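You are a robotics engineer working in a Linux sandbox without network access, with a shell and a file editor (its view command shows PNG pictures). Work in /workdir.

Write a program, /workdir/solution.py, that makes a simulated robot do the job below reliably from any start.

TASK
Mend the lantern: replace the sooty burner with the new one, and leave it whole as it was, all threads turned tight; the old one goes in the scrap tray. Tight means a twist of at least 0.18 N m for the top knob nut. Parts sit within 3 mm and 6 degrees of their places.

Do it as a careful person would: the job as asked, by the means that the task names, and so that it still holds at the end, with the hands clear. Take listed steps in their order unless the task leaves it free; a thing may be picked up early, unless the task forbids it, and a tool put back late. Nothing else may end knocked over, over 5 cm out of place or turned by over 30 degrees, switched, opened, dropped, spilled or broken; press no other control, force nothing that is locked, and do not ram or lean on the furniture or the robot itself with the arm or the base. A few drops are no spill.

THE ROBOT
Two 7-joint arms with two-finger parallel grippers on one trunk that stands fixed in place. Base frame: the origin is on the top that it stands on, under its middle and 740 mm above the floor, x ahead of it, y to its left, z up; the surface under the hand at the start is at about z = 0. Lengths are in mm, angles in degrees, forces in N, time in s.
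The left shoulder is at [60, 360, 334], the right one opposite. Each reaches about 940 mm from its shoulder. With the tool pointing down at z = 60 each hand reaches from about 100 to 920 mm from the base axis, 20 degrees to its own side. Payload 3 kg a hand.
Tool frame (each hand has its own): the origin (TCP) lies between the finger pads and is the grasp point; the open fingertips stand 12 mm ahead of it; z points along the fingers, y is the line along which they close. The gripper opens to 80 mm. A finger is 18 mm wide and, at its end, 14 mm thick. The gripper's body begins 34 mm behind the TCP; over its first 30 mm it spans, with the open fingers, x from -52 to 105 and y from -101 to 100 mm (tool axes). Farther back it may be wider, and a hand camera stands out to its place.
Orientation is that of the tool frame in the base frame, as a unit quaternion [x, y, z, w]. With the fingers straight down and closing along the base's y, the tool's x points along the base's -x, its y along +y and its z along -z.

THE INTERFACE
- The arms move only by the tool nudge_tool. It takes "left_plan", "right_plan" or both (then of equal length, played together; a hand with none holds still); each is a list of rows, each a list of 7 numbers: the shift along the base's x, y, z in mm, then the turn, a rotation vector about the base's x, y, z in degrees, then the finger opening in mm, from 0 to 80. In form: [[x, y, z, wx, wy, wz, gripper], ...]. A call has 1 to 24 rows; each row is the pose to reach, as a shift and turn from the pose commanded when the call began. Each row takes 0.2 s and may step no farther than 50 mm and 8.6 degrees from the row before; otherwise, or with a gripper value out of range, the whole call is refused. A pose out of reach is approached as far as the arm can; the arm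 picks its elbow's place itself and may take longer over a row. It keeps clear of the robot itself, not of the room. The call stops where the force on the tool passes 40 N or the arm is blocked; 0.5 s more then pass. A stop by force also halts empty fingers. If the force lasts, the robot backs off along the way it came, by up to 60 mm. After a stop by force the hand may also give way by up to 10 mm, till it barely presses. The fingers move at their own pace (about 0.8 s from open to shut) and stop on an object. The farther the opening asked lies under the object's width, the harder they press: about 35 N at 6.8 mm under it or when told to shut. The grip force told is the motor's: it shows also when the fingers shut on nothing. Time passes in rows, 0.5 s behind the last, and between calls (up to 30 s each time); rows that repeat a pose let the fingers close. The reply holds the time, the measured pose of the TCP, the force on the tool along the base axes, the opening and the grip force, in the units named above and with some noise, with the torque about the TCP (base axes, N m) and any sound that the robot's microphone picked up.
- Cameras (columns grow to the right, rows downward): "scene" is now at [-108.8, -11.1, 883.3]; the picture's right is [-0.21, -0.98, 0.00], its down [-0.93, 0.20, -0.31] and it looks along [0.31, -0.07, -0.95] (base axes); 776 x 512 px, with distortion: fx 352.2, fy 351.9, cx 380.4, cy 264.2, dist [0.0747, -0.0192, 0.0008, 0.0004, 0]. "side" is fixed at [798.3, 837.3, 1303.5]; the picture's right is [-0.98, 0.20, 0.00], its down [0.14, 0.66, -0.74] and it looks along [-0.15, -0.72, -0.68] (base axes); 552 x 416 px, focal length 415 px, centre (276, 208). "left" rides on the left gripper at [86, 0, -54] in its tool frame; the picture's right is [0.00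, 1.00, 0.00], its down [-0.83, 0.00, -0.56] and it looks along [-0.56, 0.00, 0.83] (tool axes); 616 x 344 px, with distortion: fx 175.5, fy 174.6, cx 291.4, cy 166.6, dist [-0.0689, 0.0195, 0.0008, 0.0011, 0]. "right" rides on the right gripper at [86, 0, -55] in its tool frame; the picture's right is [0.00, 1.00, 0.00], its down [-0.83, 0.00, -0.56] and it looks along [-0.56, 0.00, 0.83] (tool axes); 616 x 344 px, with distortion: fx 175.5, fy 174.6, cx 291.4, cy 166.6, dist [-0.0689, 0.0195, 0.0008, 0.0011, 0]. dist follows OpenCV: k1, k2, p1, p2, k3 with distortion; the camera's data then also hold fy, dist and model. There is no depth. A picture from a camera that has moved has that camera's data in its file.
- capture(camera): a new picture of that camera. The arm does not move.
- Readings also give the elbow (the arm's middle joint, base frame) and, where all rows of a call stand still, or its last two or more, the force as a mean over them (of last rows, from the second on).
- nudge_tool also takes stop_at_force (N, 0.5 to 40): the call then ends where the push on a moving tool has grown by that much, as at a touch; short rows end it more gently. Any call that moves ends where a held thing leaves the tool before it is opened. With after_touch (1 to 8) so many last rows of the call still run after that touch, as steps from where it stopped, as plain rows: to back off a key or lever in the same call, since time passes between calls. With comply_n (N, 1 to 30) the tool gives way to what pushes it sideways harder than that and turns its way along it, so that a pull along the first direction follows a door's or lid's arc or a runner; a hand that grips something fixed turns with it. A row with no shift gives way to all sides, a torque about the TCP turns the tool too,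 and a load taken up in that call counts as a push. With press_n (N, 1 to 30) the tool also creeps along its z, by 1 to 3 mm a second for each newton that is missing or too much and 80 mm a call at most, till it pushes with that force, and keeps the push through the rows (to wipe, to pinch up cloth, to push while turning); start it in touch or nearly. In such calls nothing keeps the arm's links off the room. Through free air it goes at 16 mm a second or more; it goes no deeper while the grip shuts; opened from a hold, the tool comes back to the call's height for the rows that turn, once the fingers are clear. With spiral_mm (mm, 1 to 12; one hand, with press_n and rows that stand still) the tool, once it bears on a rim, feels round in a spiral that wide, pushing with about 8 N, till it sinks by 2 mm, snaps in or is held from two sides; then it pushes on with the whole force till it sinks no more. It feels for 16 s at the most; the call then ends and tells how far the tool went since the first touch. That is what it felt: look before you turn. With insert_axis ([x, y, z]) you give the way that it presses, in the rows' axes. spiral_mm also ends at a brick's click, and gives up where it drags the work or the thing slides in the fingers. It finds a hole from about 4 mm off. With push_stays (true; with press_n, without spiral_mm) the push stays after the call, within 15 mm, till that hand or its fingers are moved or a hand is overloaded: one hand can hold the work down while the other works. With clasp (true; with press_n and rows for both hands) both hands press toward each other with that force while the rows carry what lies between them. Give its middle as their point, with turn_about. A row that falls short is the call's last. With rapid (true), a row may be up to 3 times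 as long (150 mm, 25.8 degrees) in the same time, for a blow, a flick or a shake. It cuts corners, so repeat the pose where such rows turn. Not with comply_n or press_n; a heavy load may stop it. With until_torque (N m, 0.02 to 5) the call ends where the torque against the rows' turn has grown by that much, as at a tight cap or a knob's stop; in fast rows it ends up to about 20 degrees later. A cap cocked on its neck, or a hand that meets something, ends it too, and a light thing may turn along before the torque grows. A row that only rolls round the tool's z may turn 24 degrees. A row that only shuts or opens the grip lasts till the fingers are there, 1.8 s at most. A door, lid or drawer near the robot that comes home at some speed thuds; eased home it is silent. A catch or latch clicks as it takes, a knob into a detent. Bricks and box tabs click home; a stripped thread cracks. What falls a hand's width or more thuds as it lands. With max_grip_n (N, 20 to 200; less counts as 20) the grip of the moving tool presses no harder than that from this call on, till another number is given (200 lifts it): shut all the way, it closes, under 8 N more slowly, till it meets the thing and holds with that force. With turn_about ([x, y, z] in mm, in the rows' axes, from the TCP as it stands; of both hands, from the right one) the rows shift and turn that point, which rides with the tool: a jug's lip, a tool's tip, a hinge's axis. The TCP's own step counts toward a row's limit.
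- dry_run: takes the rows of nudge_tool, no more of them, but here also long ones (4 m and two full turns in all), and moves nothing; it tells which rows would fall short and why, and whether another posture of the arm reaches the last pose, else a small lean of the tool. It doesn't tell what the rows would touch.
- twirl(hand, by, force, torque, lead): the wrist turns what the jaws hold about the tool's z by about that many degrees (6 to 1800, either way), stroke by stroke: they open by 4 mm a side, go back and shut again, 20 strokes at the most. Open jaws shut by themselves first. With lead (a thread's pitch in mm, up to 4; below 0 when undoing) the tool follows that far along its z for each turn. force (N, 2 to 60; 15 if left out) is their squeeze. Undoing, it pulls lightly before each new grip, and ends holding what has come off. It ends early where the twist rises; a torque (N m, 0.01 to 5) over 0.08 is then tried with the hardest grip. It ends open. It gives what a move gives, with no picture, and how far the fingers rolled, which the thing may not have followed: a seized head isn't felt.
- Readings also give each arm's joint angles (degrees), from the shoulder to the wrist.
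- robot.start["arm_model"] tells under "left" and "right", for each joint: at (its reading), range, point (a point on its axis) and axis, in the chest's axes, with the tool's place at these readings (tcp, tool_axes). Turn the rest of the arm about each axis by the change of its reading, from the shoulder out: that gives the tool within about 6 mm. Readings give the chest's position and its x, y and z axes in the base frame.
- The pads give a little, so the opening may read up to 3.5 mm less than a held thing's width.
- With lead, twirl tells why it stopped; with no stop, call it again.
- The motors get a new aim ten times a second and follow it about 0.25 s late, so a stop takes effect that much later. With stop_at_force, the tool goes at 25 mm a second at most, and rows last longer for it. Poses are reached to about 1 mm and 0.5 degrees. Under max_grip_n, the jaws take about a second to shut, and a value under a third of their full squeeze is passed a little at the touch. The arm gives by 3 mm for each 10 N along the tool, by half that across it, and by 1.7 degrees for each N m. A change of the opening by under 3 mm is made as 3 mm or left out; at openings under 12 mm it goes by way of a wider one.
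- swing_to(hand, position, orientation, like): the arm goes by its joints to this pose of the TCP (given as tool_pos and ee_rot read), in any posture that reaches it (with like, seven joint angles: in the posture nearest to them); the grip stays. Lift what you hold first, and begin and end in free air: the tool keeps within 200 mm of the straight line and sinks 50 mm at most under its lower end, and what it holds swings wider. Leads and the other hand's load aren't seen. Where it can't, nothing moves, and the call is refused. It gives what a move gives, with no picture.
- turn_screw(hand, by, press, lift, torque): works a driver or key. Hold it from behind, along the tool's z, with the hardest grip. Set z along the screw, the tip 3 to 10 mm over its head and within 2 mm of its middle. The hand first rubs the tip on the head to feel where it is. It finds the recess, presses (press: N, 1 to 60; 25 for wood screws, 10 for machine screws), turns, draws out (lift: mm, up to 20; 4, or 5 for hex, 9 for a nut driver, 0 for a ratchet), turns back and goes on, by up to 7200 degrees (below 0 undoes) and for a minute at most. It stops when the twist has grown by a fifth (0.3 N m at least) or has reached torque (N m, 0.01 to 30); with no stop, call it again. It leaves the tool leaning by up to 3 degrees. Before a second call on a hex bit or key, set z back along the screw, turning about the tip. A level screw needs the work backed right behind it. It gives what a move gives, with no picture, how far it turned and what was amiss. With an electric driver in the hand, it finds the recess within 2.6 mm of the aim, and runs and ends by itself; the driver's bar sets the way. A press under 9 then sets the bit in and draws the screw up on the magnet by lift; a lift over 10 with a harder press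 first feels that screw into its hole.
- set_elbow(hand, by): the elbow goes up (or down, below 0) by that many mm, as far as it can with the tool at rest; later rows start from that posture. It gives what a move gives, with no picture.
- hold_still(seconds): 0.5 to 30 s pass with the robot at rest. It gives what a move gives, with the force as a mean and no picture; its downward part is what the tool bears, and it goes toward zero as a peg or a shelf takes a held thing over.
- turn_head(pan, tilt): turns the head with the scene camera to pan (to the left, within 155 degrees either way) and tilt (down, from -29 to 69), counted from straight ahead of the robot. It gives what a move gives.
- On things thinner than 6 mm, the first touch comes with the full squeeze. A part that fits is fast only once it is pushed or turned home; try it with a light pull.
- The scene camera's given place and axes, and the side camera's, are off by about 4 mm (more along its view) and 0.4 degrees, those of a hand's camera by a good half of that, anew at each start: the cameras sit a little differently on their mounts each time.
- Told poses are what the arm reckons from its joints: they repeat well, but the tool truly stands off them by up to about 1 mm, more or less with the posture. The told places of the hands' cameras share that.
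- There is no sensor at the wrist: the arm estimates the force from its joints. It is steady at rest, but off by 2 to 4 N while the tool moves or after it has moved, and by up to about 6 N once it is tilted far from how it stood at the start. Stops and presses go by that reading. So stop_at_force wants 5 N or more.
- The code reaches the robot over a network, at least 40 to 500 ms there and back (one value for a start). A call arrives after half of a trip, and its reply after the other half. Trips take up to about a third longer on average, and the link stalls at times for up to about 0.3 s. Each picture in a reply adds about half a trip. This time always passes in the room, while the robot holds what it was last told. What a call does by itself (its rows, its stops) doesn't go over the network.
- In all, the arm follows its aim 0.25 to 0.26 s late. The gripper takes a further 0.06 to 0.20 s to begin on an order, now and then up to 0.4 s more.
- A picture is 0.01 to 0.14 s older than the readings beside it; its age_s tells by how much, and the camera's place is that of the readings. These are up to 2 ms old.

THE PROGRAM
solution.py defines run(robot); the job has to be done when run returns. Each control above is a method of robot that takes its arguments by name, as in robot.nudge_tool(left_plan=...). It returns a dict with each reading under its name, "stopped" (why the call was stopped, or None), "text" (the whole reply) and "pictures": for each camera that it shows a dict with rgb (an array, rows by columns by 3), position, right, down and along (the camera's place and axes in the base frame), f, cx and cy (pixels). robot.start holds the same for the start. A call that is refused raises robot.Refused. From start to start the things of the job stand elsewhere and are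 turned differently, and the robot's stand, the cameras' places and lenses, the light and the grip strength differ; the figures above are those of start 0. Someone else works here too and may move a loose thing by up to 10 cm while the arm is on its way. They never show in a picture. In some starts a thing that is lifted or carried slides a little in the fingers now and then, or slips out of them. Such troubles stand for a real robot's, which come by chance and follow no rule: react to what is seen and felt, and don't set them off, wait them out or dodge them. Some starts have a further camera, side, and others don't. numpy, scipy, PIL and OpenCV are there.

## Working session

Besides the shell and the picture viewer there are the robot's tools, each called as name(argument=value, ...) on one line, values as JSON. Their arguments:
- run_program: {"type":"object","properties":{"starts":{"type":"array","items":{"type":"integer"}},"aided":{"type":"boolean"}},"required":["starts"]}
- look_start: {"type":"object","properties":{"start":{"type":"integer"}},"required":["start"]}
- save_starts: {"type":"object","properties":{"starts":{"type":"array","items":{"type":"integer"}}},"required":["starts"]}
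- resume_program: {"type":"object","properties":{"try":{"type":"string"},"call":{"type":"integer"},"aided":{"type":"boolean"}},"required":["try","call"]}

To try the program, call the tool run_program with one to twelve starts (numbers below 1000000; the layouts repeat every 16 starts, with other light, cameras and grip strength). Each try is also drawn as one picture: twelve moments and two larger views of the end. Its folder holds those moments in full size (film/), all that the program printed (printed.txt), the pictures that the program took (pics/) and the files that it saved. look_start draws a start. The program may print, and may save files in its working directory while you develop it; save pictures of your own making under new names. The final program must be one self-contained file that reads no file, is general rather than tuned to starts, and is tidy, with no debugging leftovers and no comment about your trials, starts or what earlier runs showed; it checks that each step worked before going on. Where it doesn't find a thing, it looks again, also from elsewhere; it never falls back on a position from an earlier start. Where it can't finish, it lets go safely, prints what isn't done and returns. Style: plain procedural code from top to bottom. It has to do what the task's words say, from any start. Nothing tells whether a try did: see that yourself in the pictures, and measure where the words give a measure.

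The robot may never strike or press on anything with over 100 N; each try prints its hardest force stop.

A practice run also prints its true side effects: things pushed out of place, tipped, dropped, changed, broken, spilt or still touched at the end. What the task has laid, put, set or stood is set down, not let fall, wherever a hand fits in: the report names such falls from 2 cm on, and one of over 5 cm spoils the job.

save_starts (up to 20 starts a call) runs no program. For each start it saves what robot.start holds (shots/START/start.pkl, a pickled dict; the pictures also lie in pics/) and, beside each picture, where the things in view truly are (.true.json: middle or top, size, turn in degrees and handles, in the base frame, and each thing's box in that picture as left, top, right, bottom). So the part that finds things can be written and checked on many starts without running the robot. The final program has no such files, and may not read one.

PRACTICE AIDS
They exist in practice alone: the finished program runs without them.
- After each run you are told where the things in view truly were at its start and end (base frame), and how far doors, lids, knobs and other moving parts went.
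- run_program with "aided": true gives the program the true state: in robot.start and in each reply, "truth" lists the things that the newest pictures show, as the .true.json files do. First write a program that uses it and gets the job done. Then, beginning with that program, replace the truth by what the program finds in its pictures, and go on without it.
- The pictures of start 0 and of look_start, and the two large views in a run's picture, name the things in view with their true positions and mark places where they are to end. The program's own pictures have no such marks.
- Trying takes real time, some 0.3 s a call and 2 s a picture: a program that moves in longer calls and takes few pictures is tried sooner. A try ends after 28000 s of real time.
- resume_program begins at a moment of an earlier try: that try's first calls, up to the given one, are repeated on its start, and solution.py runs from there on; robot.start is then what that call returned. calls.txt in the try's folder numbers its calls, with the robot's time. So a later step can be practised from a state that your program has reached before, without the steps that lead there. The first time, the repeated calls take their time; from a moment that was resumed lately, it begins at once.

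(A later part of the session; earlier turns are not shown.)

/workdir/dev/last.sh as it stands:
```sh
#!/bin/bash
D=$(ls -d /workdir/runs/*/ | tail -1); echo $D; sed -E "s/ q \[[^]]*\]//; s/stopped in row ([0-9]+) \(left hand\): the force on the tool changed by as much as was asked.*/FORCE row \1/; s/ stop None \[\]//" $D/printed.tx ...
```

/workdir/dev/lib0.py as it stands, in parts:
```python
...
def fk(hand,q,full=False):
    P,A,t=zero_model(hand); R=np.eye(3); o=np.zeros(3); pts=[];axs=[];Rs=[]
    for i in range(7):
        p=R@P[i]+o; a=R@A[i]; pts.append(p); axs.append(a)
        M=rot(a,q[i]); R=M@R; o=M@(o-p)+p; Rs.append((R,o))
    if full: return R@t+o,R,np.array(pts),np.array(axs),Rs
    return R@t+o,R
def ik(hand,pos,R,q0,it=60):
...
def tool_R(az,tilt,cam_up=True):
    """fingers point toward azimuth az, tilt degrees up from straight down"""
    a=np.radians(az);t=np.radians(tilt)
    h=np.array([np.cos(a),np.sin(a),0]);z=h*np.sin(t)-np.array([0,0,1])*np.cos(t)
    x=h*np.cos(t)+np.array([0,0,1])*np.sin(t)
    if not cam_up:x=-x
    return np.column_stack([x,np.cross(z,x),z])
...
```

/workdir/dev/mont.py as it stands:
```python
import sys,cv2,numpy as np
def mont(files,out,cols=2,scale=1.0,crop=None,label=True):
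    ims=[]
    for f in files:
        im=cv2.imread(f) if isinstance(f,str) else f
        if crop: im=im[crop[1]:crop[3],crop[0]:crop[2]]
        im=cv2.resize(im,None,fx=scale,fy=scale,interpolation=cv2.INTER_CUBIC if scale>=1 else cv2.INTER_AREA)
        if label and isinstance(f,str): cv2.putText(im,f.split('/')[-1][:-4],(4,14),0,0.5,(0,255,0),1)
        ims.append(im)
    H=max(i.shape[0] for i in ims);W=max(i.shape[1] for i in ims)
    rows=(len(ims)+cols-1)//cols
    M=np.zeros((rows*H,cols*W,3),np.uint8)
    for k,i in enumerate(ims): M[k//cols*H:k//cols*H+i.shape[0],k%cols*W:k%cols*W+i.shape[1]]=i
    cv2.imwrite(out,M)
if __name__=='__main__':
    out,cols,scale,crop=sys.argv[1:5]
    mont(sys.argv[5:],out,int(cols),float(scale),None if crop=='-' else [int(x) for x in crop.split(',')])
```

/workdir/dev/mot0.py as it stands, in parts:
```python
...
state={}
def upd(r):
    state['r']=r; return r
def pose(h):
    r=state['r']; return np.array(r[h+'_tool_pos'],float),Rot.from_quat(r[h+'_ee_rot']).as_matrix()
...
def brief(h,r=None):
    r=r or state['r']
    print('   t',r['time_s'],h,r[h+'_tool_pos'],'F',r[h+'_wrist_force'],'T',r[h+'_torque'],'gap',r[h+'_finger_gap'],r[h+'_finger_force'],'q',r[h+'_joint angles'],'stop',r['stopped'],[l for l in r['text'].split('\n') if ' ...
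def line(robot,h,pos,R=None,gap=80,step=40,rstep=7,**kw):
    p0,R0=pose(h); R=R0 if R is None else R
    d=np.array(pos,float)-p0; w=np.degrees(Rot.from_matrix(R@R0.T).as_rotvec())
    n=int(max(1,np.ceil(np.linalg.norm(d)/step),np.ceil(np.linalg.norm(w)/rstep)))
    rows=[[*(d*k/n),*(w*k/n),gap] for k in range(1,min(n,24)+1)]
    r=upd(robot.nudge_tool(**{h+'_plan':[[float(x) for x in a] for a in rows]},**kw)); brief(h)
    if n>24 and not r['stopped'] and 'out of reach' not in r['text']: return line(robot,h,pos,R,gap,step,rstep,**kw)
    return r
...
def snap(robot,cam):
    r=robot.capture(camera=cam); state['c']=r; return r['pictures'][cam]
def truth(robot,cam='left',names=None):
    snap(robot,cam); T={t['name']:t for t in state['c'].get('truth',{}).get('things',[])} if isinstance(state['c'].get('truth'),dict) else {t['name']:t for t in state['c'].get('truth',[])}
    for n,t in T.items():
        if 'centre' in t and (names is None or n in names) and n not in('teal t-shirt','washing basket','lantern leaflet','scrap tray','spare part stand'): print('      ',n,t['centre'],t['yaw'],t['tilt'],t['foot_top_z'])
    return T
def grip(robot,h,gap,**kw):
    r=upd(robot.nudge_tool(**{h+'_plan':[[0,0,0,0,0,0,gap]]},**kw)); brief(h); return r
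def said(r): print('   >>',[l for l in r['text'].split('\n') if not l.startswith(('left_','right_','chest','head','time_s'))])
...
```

View /workdir/pics/m.png

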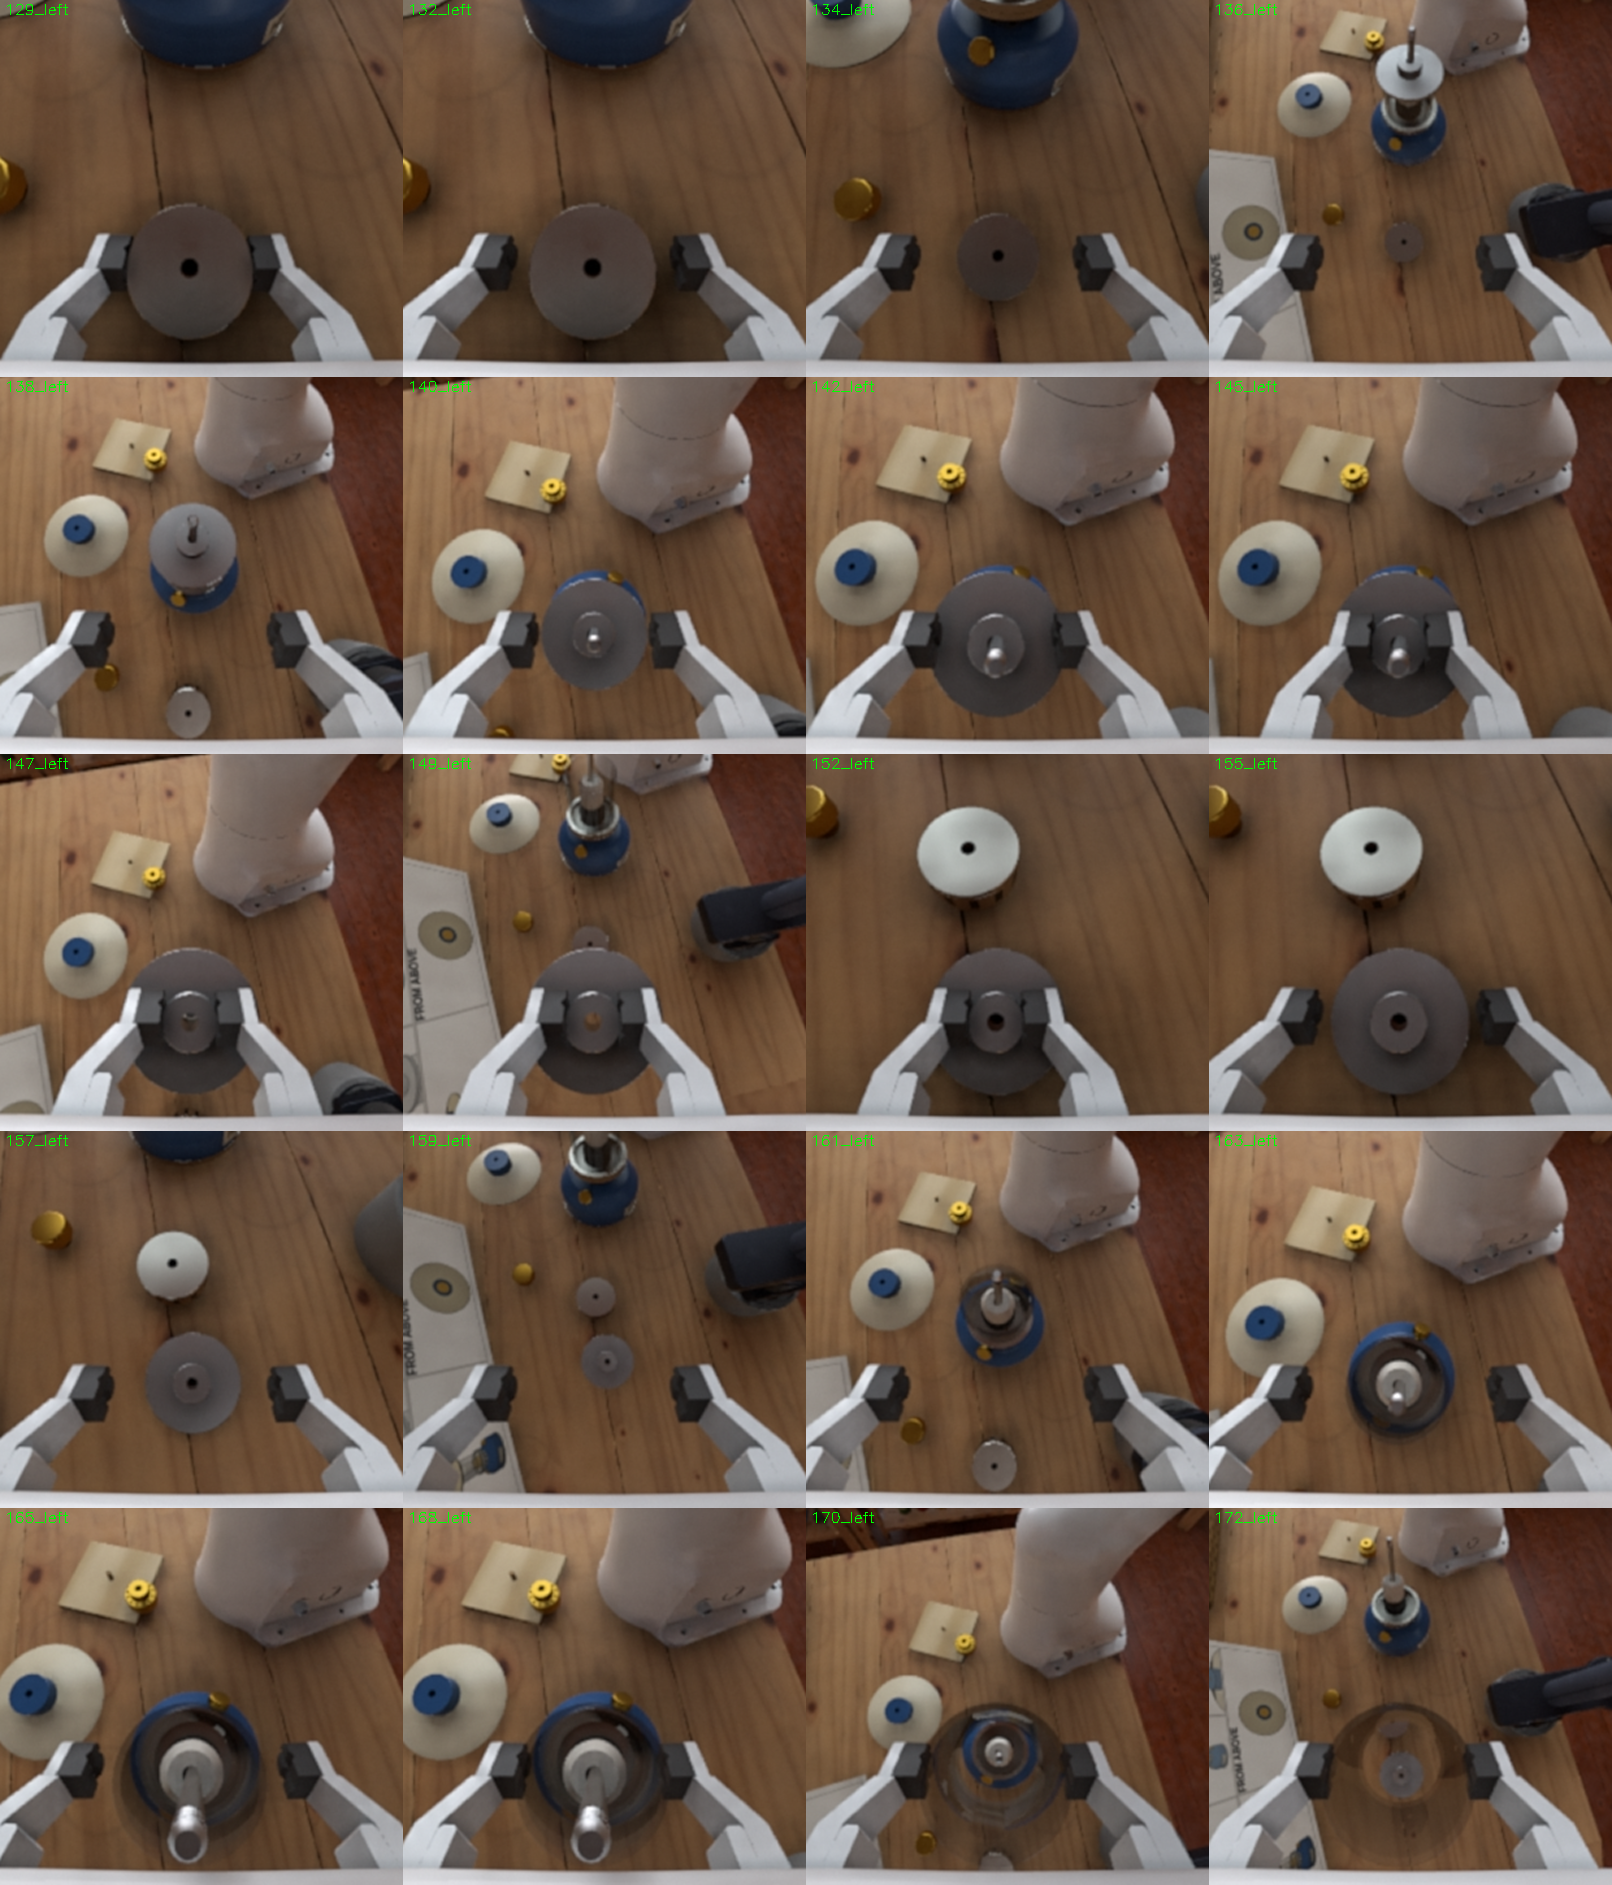

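```bash
cd /workdir; python3 - <<'E'
s=open('dev/mot0.py').read()
s=s.replace("if n>24 and not r['stopped']: return","if n>24 and not r['stopped'] and 'out of reach' not in r['text']: return")
open('dev/mot0.py','w').write(s)
E
cat > dev/e3.py <<'E'
def run(robot):
    upd(robot.hold_still(seconds=0.5))
    L=np.array([165.3,-171,0]); up=lambda z:np.array([0,0,z]); T=tool_R(-100,50); N=['hire lantern tank','lantern globe','gauze mantle','sooty burner']
    def put(S,z,R,op=70,H=235):
        S=np.array([*S,0.]); p,_=pose('left')
        line(robot,'left',S+up(p[2]),R,gap=0); snap(robot,'left')
        line(robot,'left',S+up(z+8),gap=0)
        line(robot,'left',S+up(z-4),gap=0,step=3,stop_at_force=6); truth(robot,names=N)
        grip(robot,'left',op); snap(robot,'left'); line(robot,'left',S+up(z+50),gap=op); snap(robot,'left')
        line(robot,'left',S+up(H),gap=op); snap(robot,'left')
    put((420,-290),63,tool_R(-40,50),80)
    line(robot,'left',L+[10,60,235],T,gap=80); snap(robot,'left')
    line(robot,'left',L+[10,60,140],tool_R(-100,75),gap=80); snap(robot,'left')
    line(robot,'left',L+[5,30,125],tool_R(-100,80),gap=80); snap(robot,'left')
    line(robot,'left',L+[0,0,122],tool_R(-100,63),gap=60); truth(robot,names=N)
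    grip(robot,'left',0,max_grip_n=20); truth(robot,names=N)
    line(robot,'left',L+up(235),gap=0,step=20); truth(robot,names=N)
    put((330,-350),23,tool_R(-50,63),60)
    line(robot,'left',L+[10,60,235],tool_R(-100,63),gap=80); snap(robot,'left')
    line(robot,'left',L+[10,60,140],tool_R(-100,75),gap=80); snap(robot,'left')
    line(robot,'left',L+[5,30,110],tool_R(-100,80),gap=80); snap(robot,'left')
    line(robot,'left',L+[0.5,3,102],tool_R(-100,65),gap=50,stop_at_force=8); truth(robot,names=N)
    grip(robot,'left',0,max_grip_n=20); truth(robot,names=N)
    line(robot,'left',L+[0.5,3,112],gap=0,step=3,stop_at_force=15); truth(robot,names=N)
E
cat dev/lib0.py dev/mot0.py dev/e3.py > solution.py; cd dev; python3 - <<'E'
from lib0 import *
q=np.array([117.9,-4.5,-35.0,138.6,106.8,11.7,59.6])
for p,R in [((420,-290,275),tool_R(-40,50)),((420,-290,63),tool_R(-40,50)),((330,-350,23),tool_R(-50,63))]:
    q=ik('left',np.array(p,float),R,q); print(q, fk('left',q,True)[2][3:])
E
```

```text
[ 68.3  41.5   6.5  74.1 120.6 -32.8  74.2] [[ 151.5  105.   516.4]
 [ 255.8 -262.8  426.4]
 [ 255.8 -262.8  426.4]
 [ 361.3 -240.7  339.3]]
[103.5  70.6 -41.6  82.7 118.8  -2.2 119. ] [[  39.1   37.5  380.9]
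 [ 228.  -229.4  163.4]
 [ 228.  -229.4  163.4]
 [ 361.3 -240.8  127.3]]
[121.4  97.8 -65.3  72.8 157.9   3.1 111.1] [[ -36.8   57.8  256.8]
 [ 139.3 -250.4   88.7]
 [ 139.3 -250.4   88.7]
 [ 272.7 -281.7   68.4]]
```

```bash
cd /workdir; python3 - <<'E'
s=open('dev/e3.py').read()
s=s.replace("put((420,-290),63,tool_R(-40,50),80)","put((295,-140),63,T,80)").replace("put((330,-350),23,tool_R(-50,63),60)","line(robot,'left',[200,-90,225],gap=0);line(robot,'left',[200,-60,110],gap=0);put((200,-10),46,tool_R(-100,63),60,110);line(robot,'left',[200,-60,110],gap=60)").replace("L+[5,30,110]","L+[5,30,122]")
open('dev/e3.py','w').write(s)
E
cat dev/lib0.py dev/mot0.py dev/e3.py > solution.py
```

```text
(no output)
```

resume_program(try="012_start1", call=139, aided=true)

```text
start 1: the program ran to its end; ended at 260 s after 50 calls; force stops 0; side effects: lp old burner is still touched; pressed on wall north with the arm or base; picture: runs/013_start1/film.png
truly, at the start (base frame, mm): hire lantern tank middle [164.0, -171.0, 99.0], turned -125.0 degrees; burner middle [195.0, -345.0, 21.0], turned -171.0 degrees; lantern shade middle [165.0, -170.0, 175.0], turned -125.0 degrees; top knob nut middle [165.0, -170.0, 200.0], turned -125.0 degrees; sooty burner middle [165.0, -170.0, 87.0], turned -125.0 degrees; scrap tray top [229.0, 334.0, 4.0], turned -98.0 degrees; lantern leaflet middle [440.0, 58.0, 133.0], turned -82.0 degrees; teal t-shirt middle [621.0, -416.0, 37.0], its own corners (two of the hem, then the upper outer ends) [[542.0, -420.0, 6.0], [614.0, -412.0, 6.0], [670.0, -514.0, 6.0], [566.0, -339.0, 6.0]], the middle of its top edge [705.0, -438.0, 10.0], 21% lying open; washing basket middle [618.0, -425.0, 40.0], turned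 -90.0 degrees; spare part stand middle [230.0, -383.0, 11.0], turned -115.0 degrees
truly, at the end (base frame, mm): hire lantern tank middle [164.0, -172.0, 99.0], turned -124.0 degrees; burner middle [195.0, -345.0, 21.0], turned -171.0 degrees; lantern globe middle [295.0, -140.0, 35.0], turned -124.0 degrees; heat shield middle [201.0, 70.0, 9.0], turned -124.0 degrees; lantern shade middle [311.0, -251.0, 15.0], turned -124.0 degrees; top knob nut middle [290.0, -60.0, 11.0], turned -180.0 degrees; sooty burner middle [166.0, -171.0, 97.0], turned -123.0 degrees; scrap tray top [229.0, 334.0, 4.0], turned -98.0 degrees; spare part stand middle [230.0, -383.0, 11.0], turned -115.0 degrees; lantern leaflet middle [441.0, 58.0, 133.0], turned -81.0 degrees; teal t-shirt middle [621.0, -416.0, 37.0], its own corners (two of the hem, then the upper outer ends) [[542.0, -420.0, 6.0], [614.0, -412.0, 6.0], [670.0, -514.0, 6.0], [566.0, -339.0, 6.0]], the middle of its top edge [705.0, -438.0, 10.0], 21% lying open
ged by as much as was asked; the commanded pose now lies on the row's line, as far along as the tool got []
       hire lantern tank [164.0, -171.0, 99.0] -124.0 0 [0.0, 198.0]
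       gauze mantle [200.0, -10.0, 41.0] -124.0 0 [23.0, 59.0]
       lantern globe [295.0, -140.0, 35.0] -124.0 0 [0.0, 70.0]
       sooty burner [166.0, -171.0, 87.0] -124.0 0 [75.0, 99.0]
   t 246.1 left [200.2, -9.9, 45.5] F [2.0, 0.4, 1.7] T [0.02, 0.06, -0.34] gap 60.1 0.0 q [103.8, 28.4, -41.7, 160.3, 140.4, 75.9, 14.0] stop None []
   t 247.3 left [200.2, -9.3, 95.3] F [1.9, -0.4, 1.8] T [0.15, 0.14, -0.63] gap 60.1 0.1 q [106.6, 13.0, -47.8, 163.2, 134.1, 63.6, 13.6] stop None []
   t 248.3 left [200.1, -10.3, 110.5] F [0.0, -1.2, 0.6] T [0.07, -0.06, -0.48] gap 60.1 0.1 q [106.9, 7.8, -48.8, 163.7, 132.3, 59.1, 13.5] stop None []
   t 249.5 left [199.5, -61.0, 110.4] F [1.3, 1.9, 2.2] T [0.07, 0.08, -0.47] gap 60.1 0.0 q [110.6, 13.8, -46.4, 156.8, 137.1, 58.5, 18.4] stop None []
   t 250.9 left [175.3, -110.7, 235.2] F [1.8, 0.4, 1.0] T [0.07, 0.17, -0.49] gap 80.0 0.1 q [113.3, -10.2, -40.7, 150.6, 133.6, 28.6, 23.2] stop None []
   t 252.5 left [176.0, -110.6, 139.6] F [2.0, 0.8, 1.3] T [0.09, 0.03, -0.5] gap 80.0 0.0 q [112.8, 16.0, -44.4, 154.9, 145.7, 69.8, 17.6] stop None []
   t 253.5 left [169.8, -141.7, 121.9] F [0.1, 0.5, 1.8] T [0.03, 0.09, -0.31] gap 80.0 0.0 q [110.4, 25.3, -39.0, 150.5, 152.1, 78.7, 18.3] stop None []
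   t 255.6 left [165.9, -167.2, 102.6] F [0.7, 0.8, 0.4] T [-0.09, 0.02, -0.25] gap 50.2 0.2 q [115.0, 25.6, -39.2, 142.2, 149.0, 56.1, 24.7] stop None []
       hire lantern tank [164.0, -171.0, 99.0] -124.0 0 [0.0, 198.0]
       lantern globe [295.0, -140.0, 35.0] -124.0 0 [0.0, 70.0]
       sooty burner [166.0, -171.0, 87.0] -124.0 0 [75.0, 99.0]
   t 257.8 left [165.7, -167.3, 102.6] F [0.8, 0.6, 0.6] T [-0.07, 0.05, -0.27] gap 20.1 18.7 q [115.0, 25.6, -39.2, 142.2, 149.0, 56.2, 24.7] stop None []
       hire lantern tank [164.0, -171.0, 99.0] -124.0 0 [0.0, 198.0]
       lantern globe [295.0, -140.0, 35.0] -124.0 0 [0.0, 70.0]
       sooty burner [165.0, -171.0, 87.0] -123.0 0 [75.0, 99.0]
   t 259.4 left [165.7, -167.5, 112.2] F [-0.3, 1.9, 0.8] T [0.02, -0.06, -0.47] gap 20.1 19.0 q [115.1, 23.7, -39.5, 142.4, 148.0, 54.6, 24.8] stop None []
       hire lantern tank [164.0, -172.0, 99.0] -124.0 0 [0.0, 198.0]
       lantern globe [295.0, -140.0, 35.0] -124.0 0 [0.0, 70.0]
       sooty burner [166.0, -171.0, 97.0] -123.0 0 [85.0, 109.0]
```

```bash
cd /workdir
dev/last.sh 130 | grep -v "^       \(hire\|sooty\|lantern\)" | head -30; tail -1 runs/013_start1/calls.txt; P=(runs/013_start1/pics/*.png); echo ${#P[@]}; python3 dev/mont.py pics/m.png 4 1.3 140,40,450,330 ${P[@]:1:20}
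```

```text
/workdir/runs/013_start1/
   t 219.7 left [295.5, -139.0, 275.5] F [1.5, 0.0, 0.5] T [0.03, 0.0, -0.36] gap 57.7 20.0
   t 221.7 left [295.3, -140.4, 70.2] F [2.6, 0.0, 1.9] T [0.13, 0.16, -0.41] gap 57.7 20.0
   t 223.3 left [294.9, -141.3, 63.1] F [0.5, -1.5, 3.4] T [0.25, -0.02, -0.16] gap 57.7 19.7 stop FORCE row 4
       gauze mantle [166.0, -171.0, 117.0] -124.0 0 [99.0, 135.0]
   t 224.9 left [295.1, -140.1, 63.1] F [1.1, -0.4, 2.0] T [0.1, 0.01, -0.2] gap 79.7 0.1
   t 226.2 left [294.0, -139.8, 112.7] F [0.8, 0.7, 1.1] T [0.06, 0.08, -0.34] gap 79.7 0.0
   t 227.8 left [295.7, -140.5, 235.6] F [1.8, 0.7, -0.4] T [-0.16, 0.09, -0.53] gap 79.7 0.1
   t 229.4 left [175.1, -111.5, 235.3] F [2.0, -0.4, 0.9] T [0.23, 0.08, -0.44] gap 79.7 0.1
   t 231.0 left [175.2, -110.7, 139.7] F [1.1, 1.0, 2.2] T [-0.03, 0.02, -0.42] gap 79.7 0.0
   t 232.2 left [170.3, -141.1, 125.1] F [0.0, 1.8, 2.0] T [0.08, 0.03, -0.3] gap 79.7 0.1
   t 233.6 left [165.3, -171.0, 121.2] F [-0.3, 0.9, 0.3] T [-0.26, 0.0, -0.34] gap 59.5 0.0
       gauze mantle [166.0, -171.0, 117.0] -124.0 0 [99.0, 135.0]
   t 236.0 left [165.3, -170.8, 121.5] F [0.5, 0.4, 1.3] T [-0.14, 0.01, -0.41] gap 26.0 20.6
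       gauze mantle [165.0, -171.0, 117.0] -124.0 0 [99.0, 135.0]
   t 238.1 left [165.6, -171.2, 235.5] F [-0.8, 0.5, 0.2] T [-0.15, -0.08, -0.47] gap 26.0 20.8
       gauze mantle [166.0, -172.0, 231.0] -124.0 0 [213.0, 249.0]
   t 239.5 left [199.1, -89.5, 224.9] F [1.6, 0.1, 2.0] T [-0.02, -0.08, -0.45] gap 26.0 20.7
   t 240.8 left [200.4, -60.1, 110.1] F [1.0, -0.8, 1.6] T [0.06, -0.01, -0.29] gap 26.0 20.3
   t 241.8 left [200.0, -9.9, 109.6] F [0.2, 0.8, -0.1] T [-0.15, -0.02, -0.38] gap 26.0 20.7
   t 243.0 left [199.7, -10.3, 53.9] F [2.1, 0.4, 2.7] T [0.12, 0.14, -0.35] gap 26.0 20.5
   t 244.6 left [200.1, -9.9, 45.6] F [1.8, 0.5, 2.5] T [0.02, 0.09, -0.34] gap 26.0 20.6 stop FORCE row 4
       gauze mantle [200.0, -10.0, 41.0] -124.0 0 [23.0, 59.0]
   t 246.1 left [200.2, -9.9, 45.5] F [2.0, 0.4, 1.7] T [0.02, 0.06, -0.34] gap 60.1 0.0
   t 247.3 left [200.2, -9.3, 95.3] F [1.9, -0.4, 1.8] T [0.15, 0.14, -0.63] gap 60.1 0.1
   t 248.3 left [200.1, -10.3, 110.5] F [0.0, -1.2, 0.6] T [0.07, -0.06, -0.48] gap 60.1 0.1
   t 249.5 left [199.5, -61.0, 110.4] F [1.3, 1.9, 2.2] T [0.07, 0.08, -0.47] gap 60.1 0.0
   t 250.9 left [175.3, -110.7, 235.2] F [1.8, 0.4, 1.0] T [0.07, 0.17, -0.49] gap 80.0 0.1
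   t 252.5 left [176.0, -110.6, 139.6] F [2.0, 0.8, 1.3] T [0.09, 0.03, -0.5] gap 80.0 0.0
   t 253.5 left [169.8, -141.7, 121.9] F [0.1, 0.5, 1.8] T [0.03, 0.09, -0.31] gap 80.0 0.0
189 259.6 s capture
22
```

View /workdir/pics/m.png

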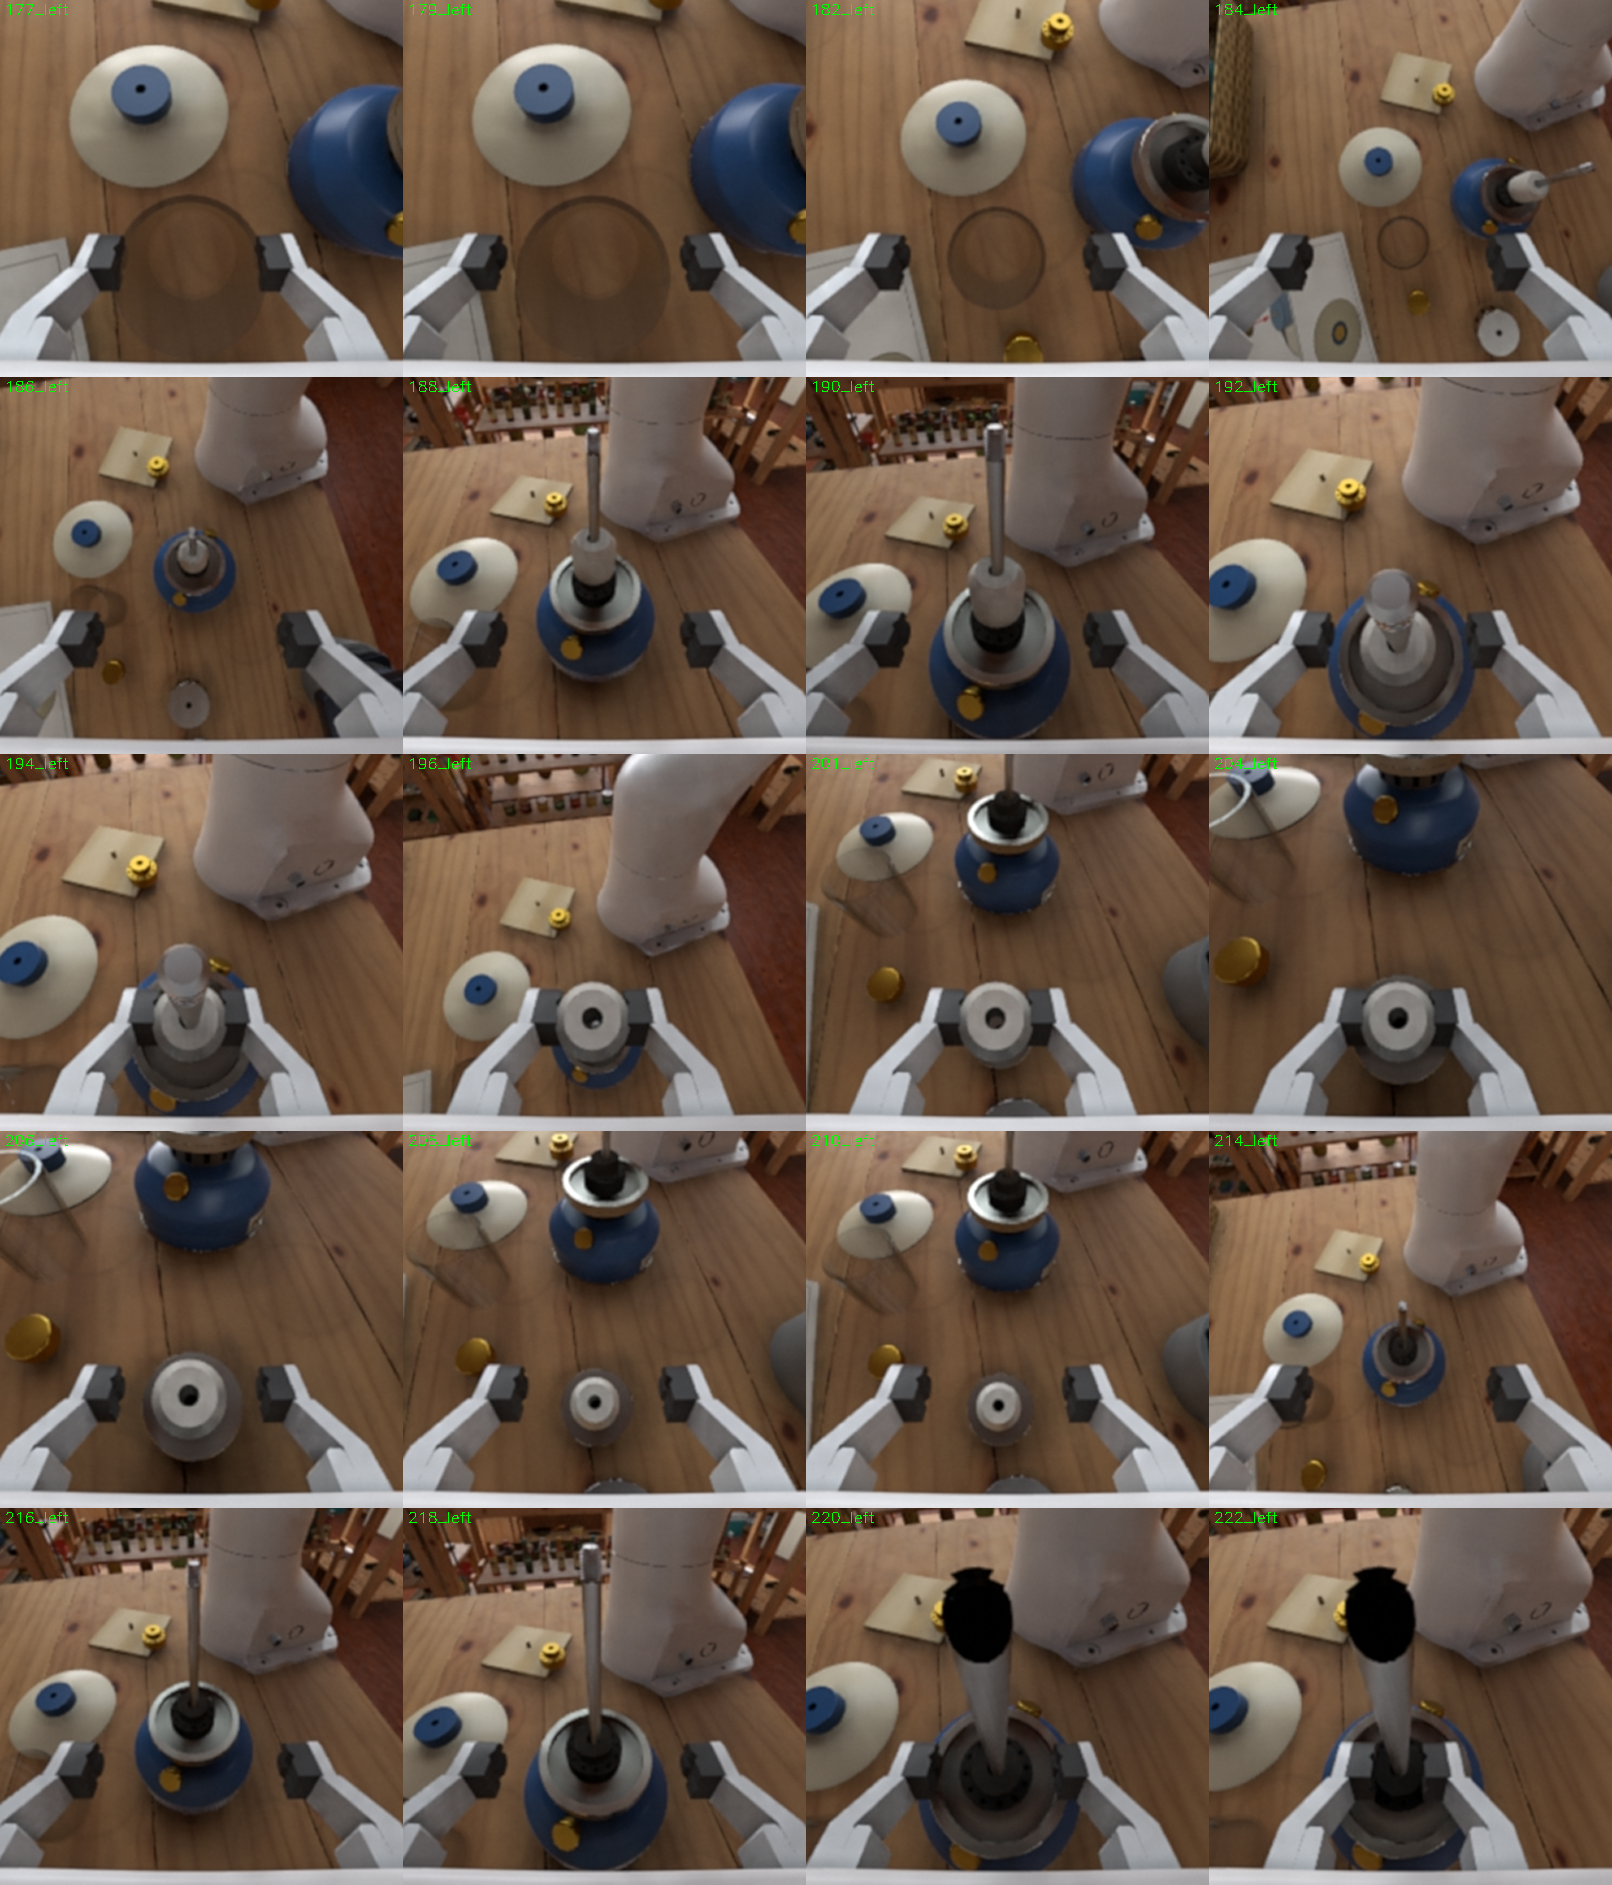

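```bash
cd /workdir; grep -n "" runs/009_start1/calls.txt | sed -n 24,31p; head -40 runs/009_start1/printed.txt | cut -c1-330 | grep -v "^      " | tail -12; cat > dev/e3.py <<'E'
def run(robot):
    upd(robot.hold_still(seconds=0.5)); brief('left'); said(state['r'])
    L=np.array([165.,-170.7,0]); up=lambda z:np.array([0,0,z]); N=['hire lantern tank','top knob nut','lantern shade']
    p,R=pose('left'); print(Rot.from_matrix(R).as_euler('zyx',degrees=True)); T=truth(robot,names=N); print(T.get('top knob nut'))
    line(robot,'left',L+[1.5,0,222],gap=0,max_grip_n=30); truth(robot,names=N)
    r=line(robot,'left',L+[1.5,0,208],gap=0,step=2,stop_at_force=6); truth(robot,names=N)
    r=rows_(robot,'left',[[0]*7]*2,press_n=6,spiral_mm=4,insert_axis=[0,0,-1]); said(r); truth(robot,names=N)
    r=upd(robot.twirl(hand='left',by=360,force=25,lead=1,torque=0.3)); brief('left'); said(r); T=truth(robot,names=N); print(T.get('top knob nut'))
E
cat dev/lib0.py dev/mot0.py dev/e3.py > solution.py
```

```text
24:24 230.2 s capture
25:25 231.4 s hold_still
26:26 292.0 s twirl
27:27 292.1 s capture
28:28 293.0 s nudge_tool
29:29 293.1 s capture
   t 292.0 left [164.4, -169.9, 216.8] F [0.8, 2.0, 0.9] T [-0.21, 0.1, -0.14] gap 28.5 23.8 q [47.7, 8.3, 31.3, 128.1, -5.2, 44.4, 94.6] stop it has come off its thread and is still held
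   >> ['fingers rolled: -740.0', 'strokes: 5', 'stopped: it has come off its thread and is still held']
128.2944622039795
   t 293.0 left [164.2, -169.5, 242.3] F [1.7, 1.3, 0.1] T [-0.15, 0.21, -0.11] gap 28.5 24.7 q [47.3, 5.5, 31.8, 127.0, -3.0, 47.9, 93.1] stop None
```

resume_program(try="009_start1", call=29, aided=true)

```text
start 1: the program crashed; ended at 298 s after 6 calls; force stops 0; side effects: lp nut is still touched; picture: runs/014_start1/film.png
truly, at the start (base frame, mm): hire lantern tank middle [164.0, -171.0, 99.0], turned -125.0 degrees; burner middle [195.0, -345.0, 21.0], turned -171.0 degrees; lantern shade middle [165.0, -170.0, 175.0], turned -125.0 degrees; top knob nut middle [165.0, -170.0, 200.0], turned -125.0 degrees; sooty burner middle [165.0, -170.0, 87.0], turned -125.0 degrees; scrap tray top [229.0, 334.0, 4.0], turned -98.0 degrees; lantern leaflet middle [440.0, 58.0, 133.0], turned -82.0 degrees; teal t-shirt middle [621.0, -416.0, 37.0], its own corners (two of the hem, then the upper outer ends) [[542.0, -420.0, 6.0], [614.0, -412.0, 6.0], [670.0, -514.0, 6.0], [566.0, -339.0, 6.0]], the middle of its top edge [705.0, -438.0, 10.0], 21% lying open; washing basket middle [618.0, -425.0, 40.0], turned -90.0 degrees; spare part stand middle [230.0, -383.0, 11.0], turned -115.0 degrees
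truly, at the end (base frame, mm): hire lantern tank middle [164.0, -171.0, 99.0], turned -124.0 degrees; burner middle [195.0, -345.0, 21.0], turned -171.0 degrees; lantern shade middle [165.0, -170.0, 175.0], turned -122.0 degrees; top knob nut middle [167.0, -170.0, 209.0], turned -103.0 degrees; sooty burner middle [165.0, -170.0, 87.0], turned -124.0 degrees; scrap tray top [229.0, 334.0, 4.0], turned -98.0 degrees; spare part stand middle [230.0, -383.0, 11.0], turned -115.0 degrees; lantern leaflet middle [440.0, 58.0, 133.0], turned -82.0 degrees
   t 294.3 left [164.1, -169.7, 242.2] F [1.8, 1.3, 0.1] T [-0.13, 0.21, -0.1] gap 28.5 23.8 q [47.3, 5.5, 31.8, 127.0, -3.1, 47.8, 93.1] stop None []
   >> []
[167.8  -0.5 179.4]
       hire lantern tank [164.0, -171.0, 99.0] -124.0 0 [0.0, 198.0]
       lantern shade [165.0, -170.0, 175.0] -122.0 0 [160.0, 190.0]
       top knob nut [165.0, -169.0, 237.0] -103.0 1 [226.0, 248.0]
{'name': 'top knob nut', 'centre': [165.0, -169.0, 237.0], 'size': [29.0, 29.0, 21.0], 'yaw': -103.0, 'tilt': 1, 'foot_top_z': [226.0, 248.0]}
   t 295.4 left [166.9, -170.7, 222.0] F [2.0, -1.2, 1.7] T [0.08, 0.2, 0.07] gap 28.5 24.0 q [47.4, 7.9, 31.3, 127.6, -4.9, 45.1, 94.1] stop None []
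       hire lantern tank [164.0, -171.0, 99.0] -124.0 0 [0.0, 198.0]
       lantern shade [165.0, -170.0, 175.0] -122.0 0 [160.0, 190.0]
       top knob nut [168.0, -170.0, 217.0] -103.0 1 [206.0, 228.0]
   t 297.6 left [166.1, -170.4, 213.7] F [1.4, 1.9, 2.7] T [-0.18, 0.19, 0.01] gap 28.5 24.3 q [47.6, 8.9, 31.2, 127.9, -5.7, 44.1, 94.7] stop stopped in row 7 (left hand): the force on the tool changed by as much as was asked; the commanded pose now lies on the row's line, as far along as the tool got []
       hire lantern tank [164.0, -171.0, 99.0] -124.0 0 [0.0, 198.0]
       lantern shade [165.0, -170.0, 175.0] -122.0 0 [160.0, 190.0]
       top knob nut [167.0, -170.0, 209.0] -103.0 1 [198.0, 219.0]
Traceback (most recent call last):
  File "solution.py", line 93, in run
    r=rows_(robot,'left',[[0]*7]*2,press_n=6,spiral_mm=4,insert_axis=[0,0,-1]); said(r); truth(robot,names=N)
      ^^^^^
NameError: name 'rows_' is not defined
```

```bash
cd /workdir; cat >> dev/mot0.py <<'E'
def rows_(robot,h,rows,**kw):
    r=upd(robot.nudge_tool(**{h+'_plan':[[float(x) for x in a] for a in rows]},**kw)); brief(h); return r
E
cat dev/lib0.py dev/mot0.py dev/e3.py > solution.py
```

```text
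(no output)
```

resume_program(try="009_start1", call=29, aided=true)

```text
start 1: the program ran to its end; ended at 335 s after 10 calls; force stops 0; side effects: none; picture: runs/015_start1/film.png
truly, at the start (base frame, mm): hire lantern tank middle [164.0, -171.0, 99.0], turned -125.0 degrees; burner middle [195.0, -345.0, 21.0], turned -171.0 degrees; lantern shade middle [165.0, -170.0, 175.0], turned -125.0 degrees; top knob nut middle [165.0, -170.0, 200.0], turned -125.0 degrees; sooty burner middle [165.0, -170.0, 87.0], turned -125.0 degrees; scrap tray top [229.0, 334.0, 4.0], turned -98.0 degrees; lantern leaflet middle [440.0, 58.0, 133.0], turned -82.0 degrees; teal t-shirt middle [621.0, -416.0, 37.0], its own corners (two of the hem, then the upper outer ends) [[542.0, -420.0, 6.0], [614.0, -412.0, 6.0], [670.0, -514.0, 6.0], [566.0, -339.0, 6.0]], the middle of its top edge [705.0, -438.0, 10.0], 21% lying open; washing basket middle [618.0, -425.0, 40.0], turned -90.0 degrees; spare part stand middle [230.0, -383.0, 11.0], turned -115.0 degrees
truly, at the end (base frame, mm): hire lantern tank middle [157.0, -162.0, 99.0], turned -134.0 degrees; burner middle [195.0, -345.0, 21.0], turned -171.0 degrees; lantern shade middle [158.0, -161.0, 175.0], turned -133.0 degrees; top knob nut middle [158.0, -161.0, 205.0], turned -106.0 degrees; sooty burner middle [158.0, -162.0, 87.0], turned -134.0 degrees; scrap tray top [229.0, 334.0, 4.0], turned -98.0 degrees; spare part stand middle [230.0, -383.0, 11.0], turned -115.0 degrees; lantern leaflet middle [440.0, 58.0, 133.0], turned -82.0 degrees
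   t 294.3 left [163.9, -169.5, 242.1] F [1.8, 1.4, 0.1] T [-0.16, 0.2, -0.11] gap 28.5 24.8 q [47.3, 5.5, 31.8, 127.0, -3.1, 47.8, 93.1] stop None []
   >> []
[167.8  -0.5 179.4]
       hire lantern tank [164.0, -171.0, 99.0] -124.0 0 [0.0, 198.0]
       lantern shade [165.0, -170.0, 175.0] -122.0 0 [160.0, 190.0]
       top knob nut [165.0, -169.0, 237.0] -103.0 1 [226.0, 248.0]
{'name': 'top knob nut', 'centre': [165.0, -169.0, 237.0], 'size': [29.0, 29.0, 21.0], 'yaw': -103.0, 'tilt': 1, 'foot_top_z': [226.0, 248.0]}
   t 295.3 left [167.1, -171.2, 222.2] F [1.9, -1.3, 1.7] T [0.07, 0.2, 0.04] gap 28.5 24.2 q [47.5, 8.0, 31.3, 127.5, -5.0, 45.1, 94.2] stop None []
       hire lantern tank [164.0, -171.0, 99.0] -124.0 0 [0.0, 198.0]
       lantern shade [165.0, -170.0, 175.0] -122.0 0 [160.0, 190.0]
       top knob nut [168.0, -171.0, 217.0] -103.0 1 [206.0, 228.0]
   t 297.5 left [167.0, -171.0, 213.9] F [1.5, 1.3, 3.1] T [-0.16, 0.2, 0.0] gap 28.5 24.8 q [47.6, 8.9, 31.1, 127.8, -5.7, 44.1, 94.7] stop stopped in row 7 (left hand): the force on the tool changed by as much as was asked; the commanded pose now lies on the row's line, as far along as the tool got []
       hire lantern tank [164.0, -171.0, 99.0] -124.0 0 [0.0, 198.0]
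       lantern shade [165.0, -170.0, 175.0] -122.0 0 [160.0, 190.0]
       top knob nut [168.0, -171.0, 209.0] -103.0 1 [198.0, 219.0]
   t 314.9 left [162.2, -169.1, 212.4] F [5.3, -4.2, 8.3] T [-0.22, -0.05, 0.02] gap 27.9 22.4 q [48.2, 8.7, 31.2, 128.4, -6.4, 43.9, 96.0] stop None []
   >> ["left joints allow a turn about the tool's z of: [340.0, -20.0]", 'the left tool went since the first touch: [-4.9, 2.0, -1.5]']
       hire lantern tank [163.0, -171.0, 100.0] -122.0 1 [0.0, 199.0]
       lantern shade [163.0, -169.0, 176.0] -121.0 1 [160.0, 192.0]
       top knob nut [163.0, -169.0, 207.0] -103.0 1 [196.0, 218.0]
   t 334.3 left [157.7, -163.4, 210.9] F [0.9, 0.3, 0.2] T [-0.07, 0.09, -0.07] gap 44.0 0.1 q [29.8, 10.8, 50.0, 128.8, -11.0, 45.2, -81.1] stop None []
   >> ['fingers rolled: 360.0', 'strokes: 3']
       hire lantern tank [157.0, -162.0, 99.0] -134.0 0 [0.0, 198.0]
       lantern shade [158.0, -161.0, 175.0] -133.0 0 [160.0, 190.0]
       top knob nut [158.0, -161.0, 205.0] -106.0 0 [195.0, 216.0]
{'name': 'top knob nut', 'centre': [158.0, -161.0, 205.0], 'size': [29.0, 29.0, 21.0], 'yaw': -106.0, 'tilt': 0, 'foot_top_z': [195.0, 216.0]}
```

```bash
cd /workdir
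tail -1 runs/015_start1/calls.txt; cat > dev/e3.py <<'E'
def run(robot):
    upd(robot.hold_still(seconds=0.5)); brief('left'); said(state['r'])
    L=np.array([158.,-161.3,0]); up=lambda z:np.array([0,0,z]); N=['hire lantern tank','top knob nut']
    p,R=pose('left'); R=tool_R(np.degrees(np.arctan2(R[1,0],R[0,0]))+168,0)
    R0=pose('left')[1]
    rows_(robot,'left',[[0,0,0,0,0,24*k,40] for k in range(1,8)]); said(state['r'])
    line(robot,'left',L+up(211),R,gap=36); truth(robot,names=N)
    for s in range(8):
        rows=[[0,0,0,0,0,0,24]]+[[0,0,-k*24/360,0,0,-24*k,24] for k in range(1,8)]+[[0,0,-.47,0,0,-168,24],[0,0,-.47,0,0,-168,35]]+[[0,0,-.47,0,0,-24*k,35] for k in range(6,-1,-1)]
        r=rows_(robot,'left',rows,until_torque=0.15,max_grip_n=25)
        if s%2 or r['stopped']: truth(robot,names=N)
        if r['stopped']: break
    r=upd(robot.twirl(hand='left',by=900,force=25,lead=1,torque=0.3)); brief('left'); said(r); T=truth(robot,names=N)
E
cat dev/lib0.py dev/mot0.py dev/e3.py > solution.py
```

```text
39 334.6 s capture
```

resume_program(try="015_start1", call=39, aided=true)

```text
start 1: the program ran to its end; ended at 396 s after 8 calls; force stops 0; side effects: none; picture: runs/016_start1/film.png
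truly, at the start (base frame, mm): hire lantern tank middle [164.0, -171.0, 99.0], turned -125.0 degrees; burner middle [195.0, -345.0, 21.0], turned -171.0 degrees; lantern shade middle [165.0, -170.0, 175.0], turned -125.0 degrees; top knob nut middle [165.0, -170.0, 200.0], turned -125.0 degrees; sooty burner middle [165.0, -170.0, 87.0], turned -125.0 degrees; scrap tray top [229.0, 334.0, 4.0], turned -98.0 degrees; lantern leaflet middle [440.0, 58.0, 133.0], turned -82.0 degrees; teal t-shirt middle [621.0, -416.0, 37.0], its own corners (two of the hem, then the upper outer ends) [[542.0, -420.0, 6.0], [614.0, -412.0, 6.0], [670.0, -514.0, 6.0], [566.0, -339.0, 6.0]], the middle of its top edge [705.0, -438.0, 10.0], 21% lying open; washing basket middle [618.0, -425.0, 40.0], turned -90.0 degrees; spare part stand middle [230.0, -383.0, 11.0], turned -115.0 degrees
truly, at the end (base frame, mm): hire lantern tank middle [156.0, -161.0, 99.0], turned -136.0 degrees; burner middle [195.0, -345.0, 21.0], turned -171.0 degrees; lantern shade middle [157.0, -160.0, 175.0], turned -135.0 degrees; top knob nut middle [157.0, -160.0, 203.0], turned 45.0 degrees; sooty burner middle [157.0, -160.0, 87.0], turned -136.0 degrees; scrap tray top [229.0, 334.0, 4.0], turned -98.0 degrees; spare part stand middle [230.0, -383.0, 11.0], turned -115.0 degrees; lantern leaflet middle [440.0, 58.0, 133.0], turned -82.0 degrees
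   t 335.8 left [157.9, -163.5, 211.1] F [0.8, 0.2, 0.2] T [-0.08, 0.08, -0.07] gap 44.0 0.1 q [29.8, 10.8, 50.0, 128.8, -11.0, 45.2, -81.1] stop None []
   >> []
   t 337.8 left [157.3, -164.0, 211.4] F [1.4, 1.0, 0.6] T [0.0, 0.08, 0.03] gap 40.0 0.1 q [47.0, 7.9, 32.7, 129.6, -6.6, 43.6, 84.6] stop None []
   >> ["left joints allow a turn about the tool's z of: [330.0, -30.0]"]
   t 339.2 left [158.8, -161.2, 211.1] F [2.2, 1.1, -0.7] T [0.0, 0.12, 0.06] gap 36.0 0.0 q [46.6, 7.8, 32.9, 129.7, -5.8, 44.2, 82.8] stop None []
       hire lantern tank [157.0, -162.0, 99.0] -134.0 0 [0.0, 198.0]
       top knob nut [158.0, -161.0, 205.0] -106.0 0 [195.0, 216.0]
   t 341.1 left [158.5, -161.8, 211.2] F [0.3, 0.3, 3.2] T [-0.15, -0.11, 0.0] gap 27.9 20.0 q [44.3, 8.2, 35.2, 129.4, -6.7, 44.4, 53.4] stop stopped in row 4 (left hand): the torque grew by the amount asked; the commanded pose is now the measured one []
       hire lantern tank [157.0, -162.0, 99.0] -134.0 0 [0.0, 198.0]
       top knob nut [158.0, -161.0, 205.0] -136.0 0 [195.0, 216.0]
   t 396.0 left [156.4, -159.9, 207.2] F [1.0, 0.6, 2.6] T [-0.06, -0.03, 0.07] gap 43.7 0.0 q [22.8, 12.5, 57.2, 129.6, -15.2, 45.0, -121.1] stop None []
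   >> ['fingers rolled: 900.0', 'strokes: 6']
       hire lantern tank [156.0, -161.0, 99.0] -136.0 0 [0.0, 198.0]
       top knob nut [157.0, -160.0, 203.0] 45.0 0 [192.0, 213.0]
```

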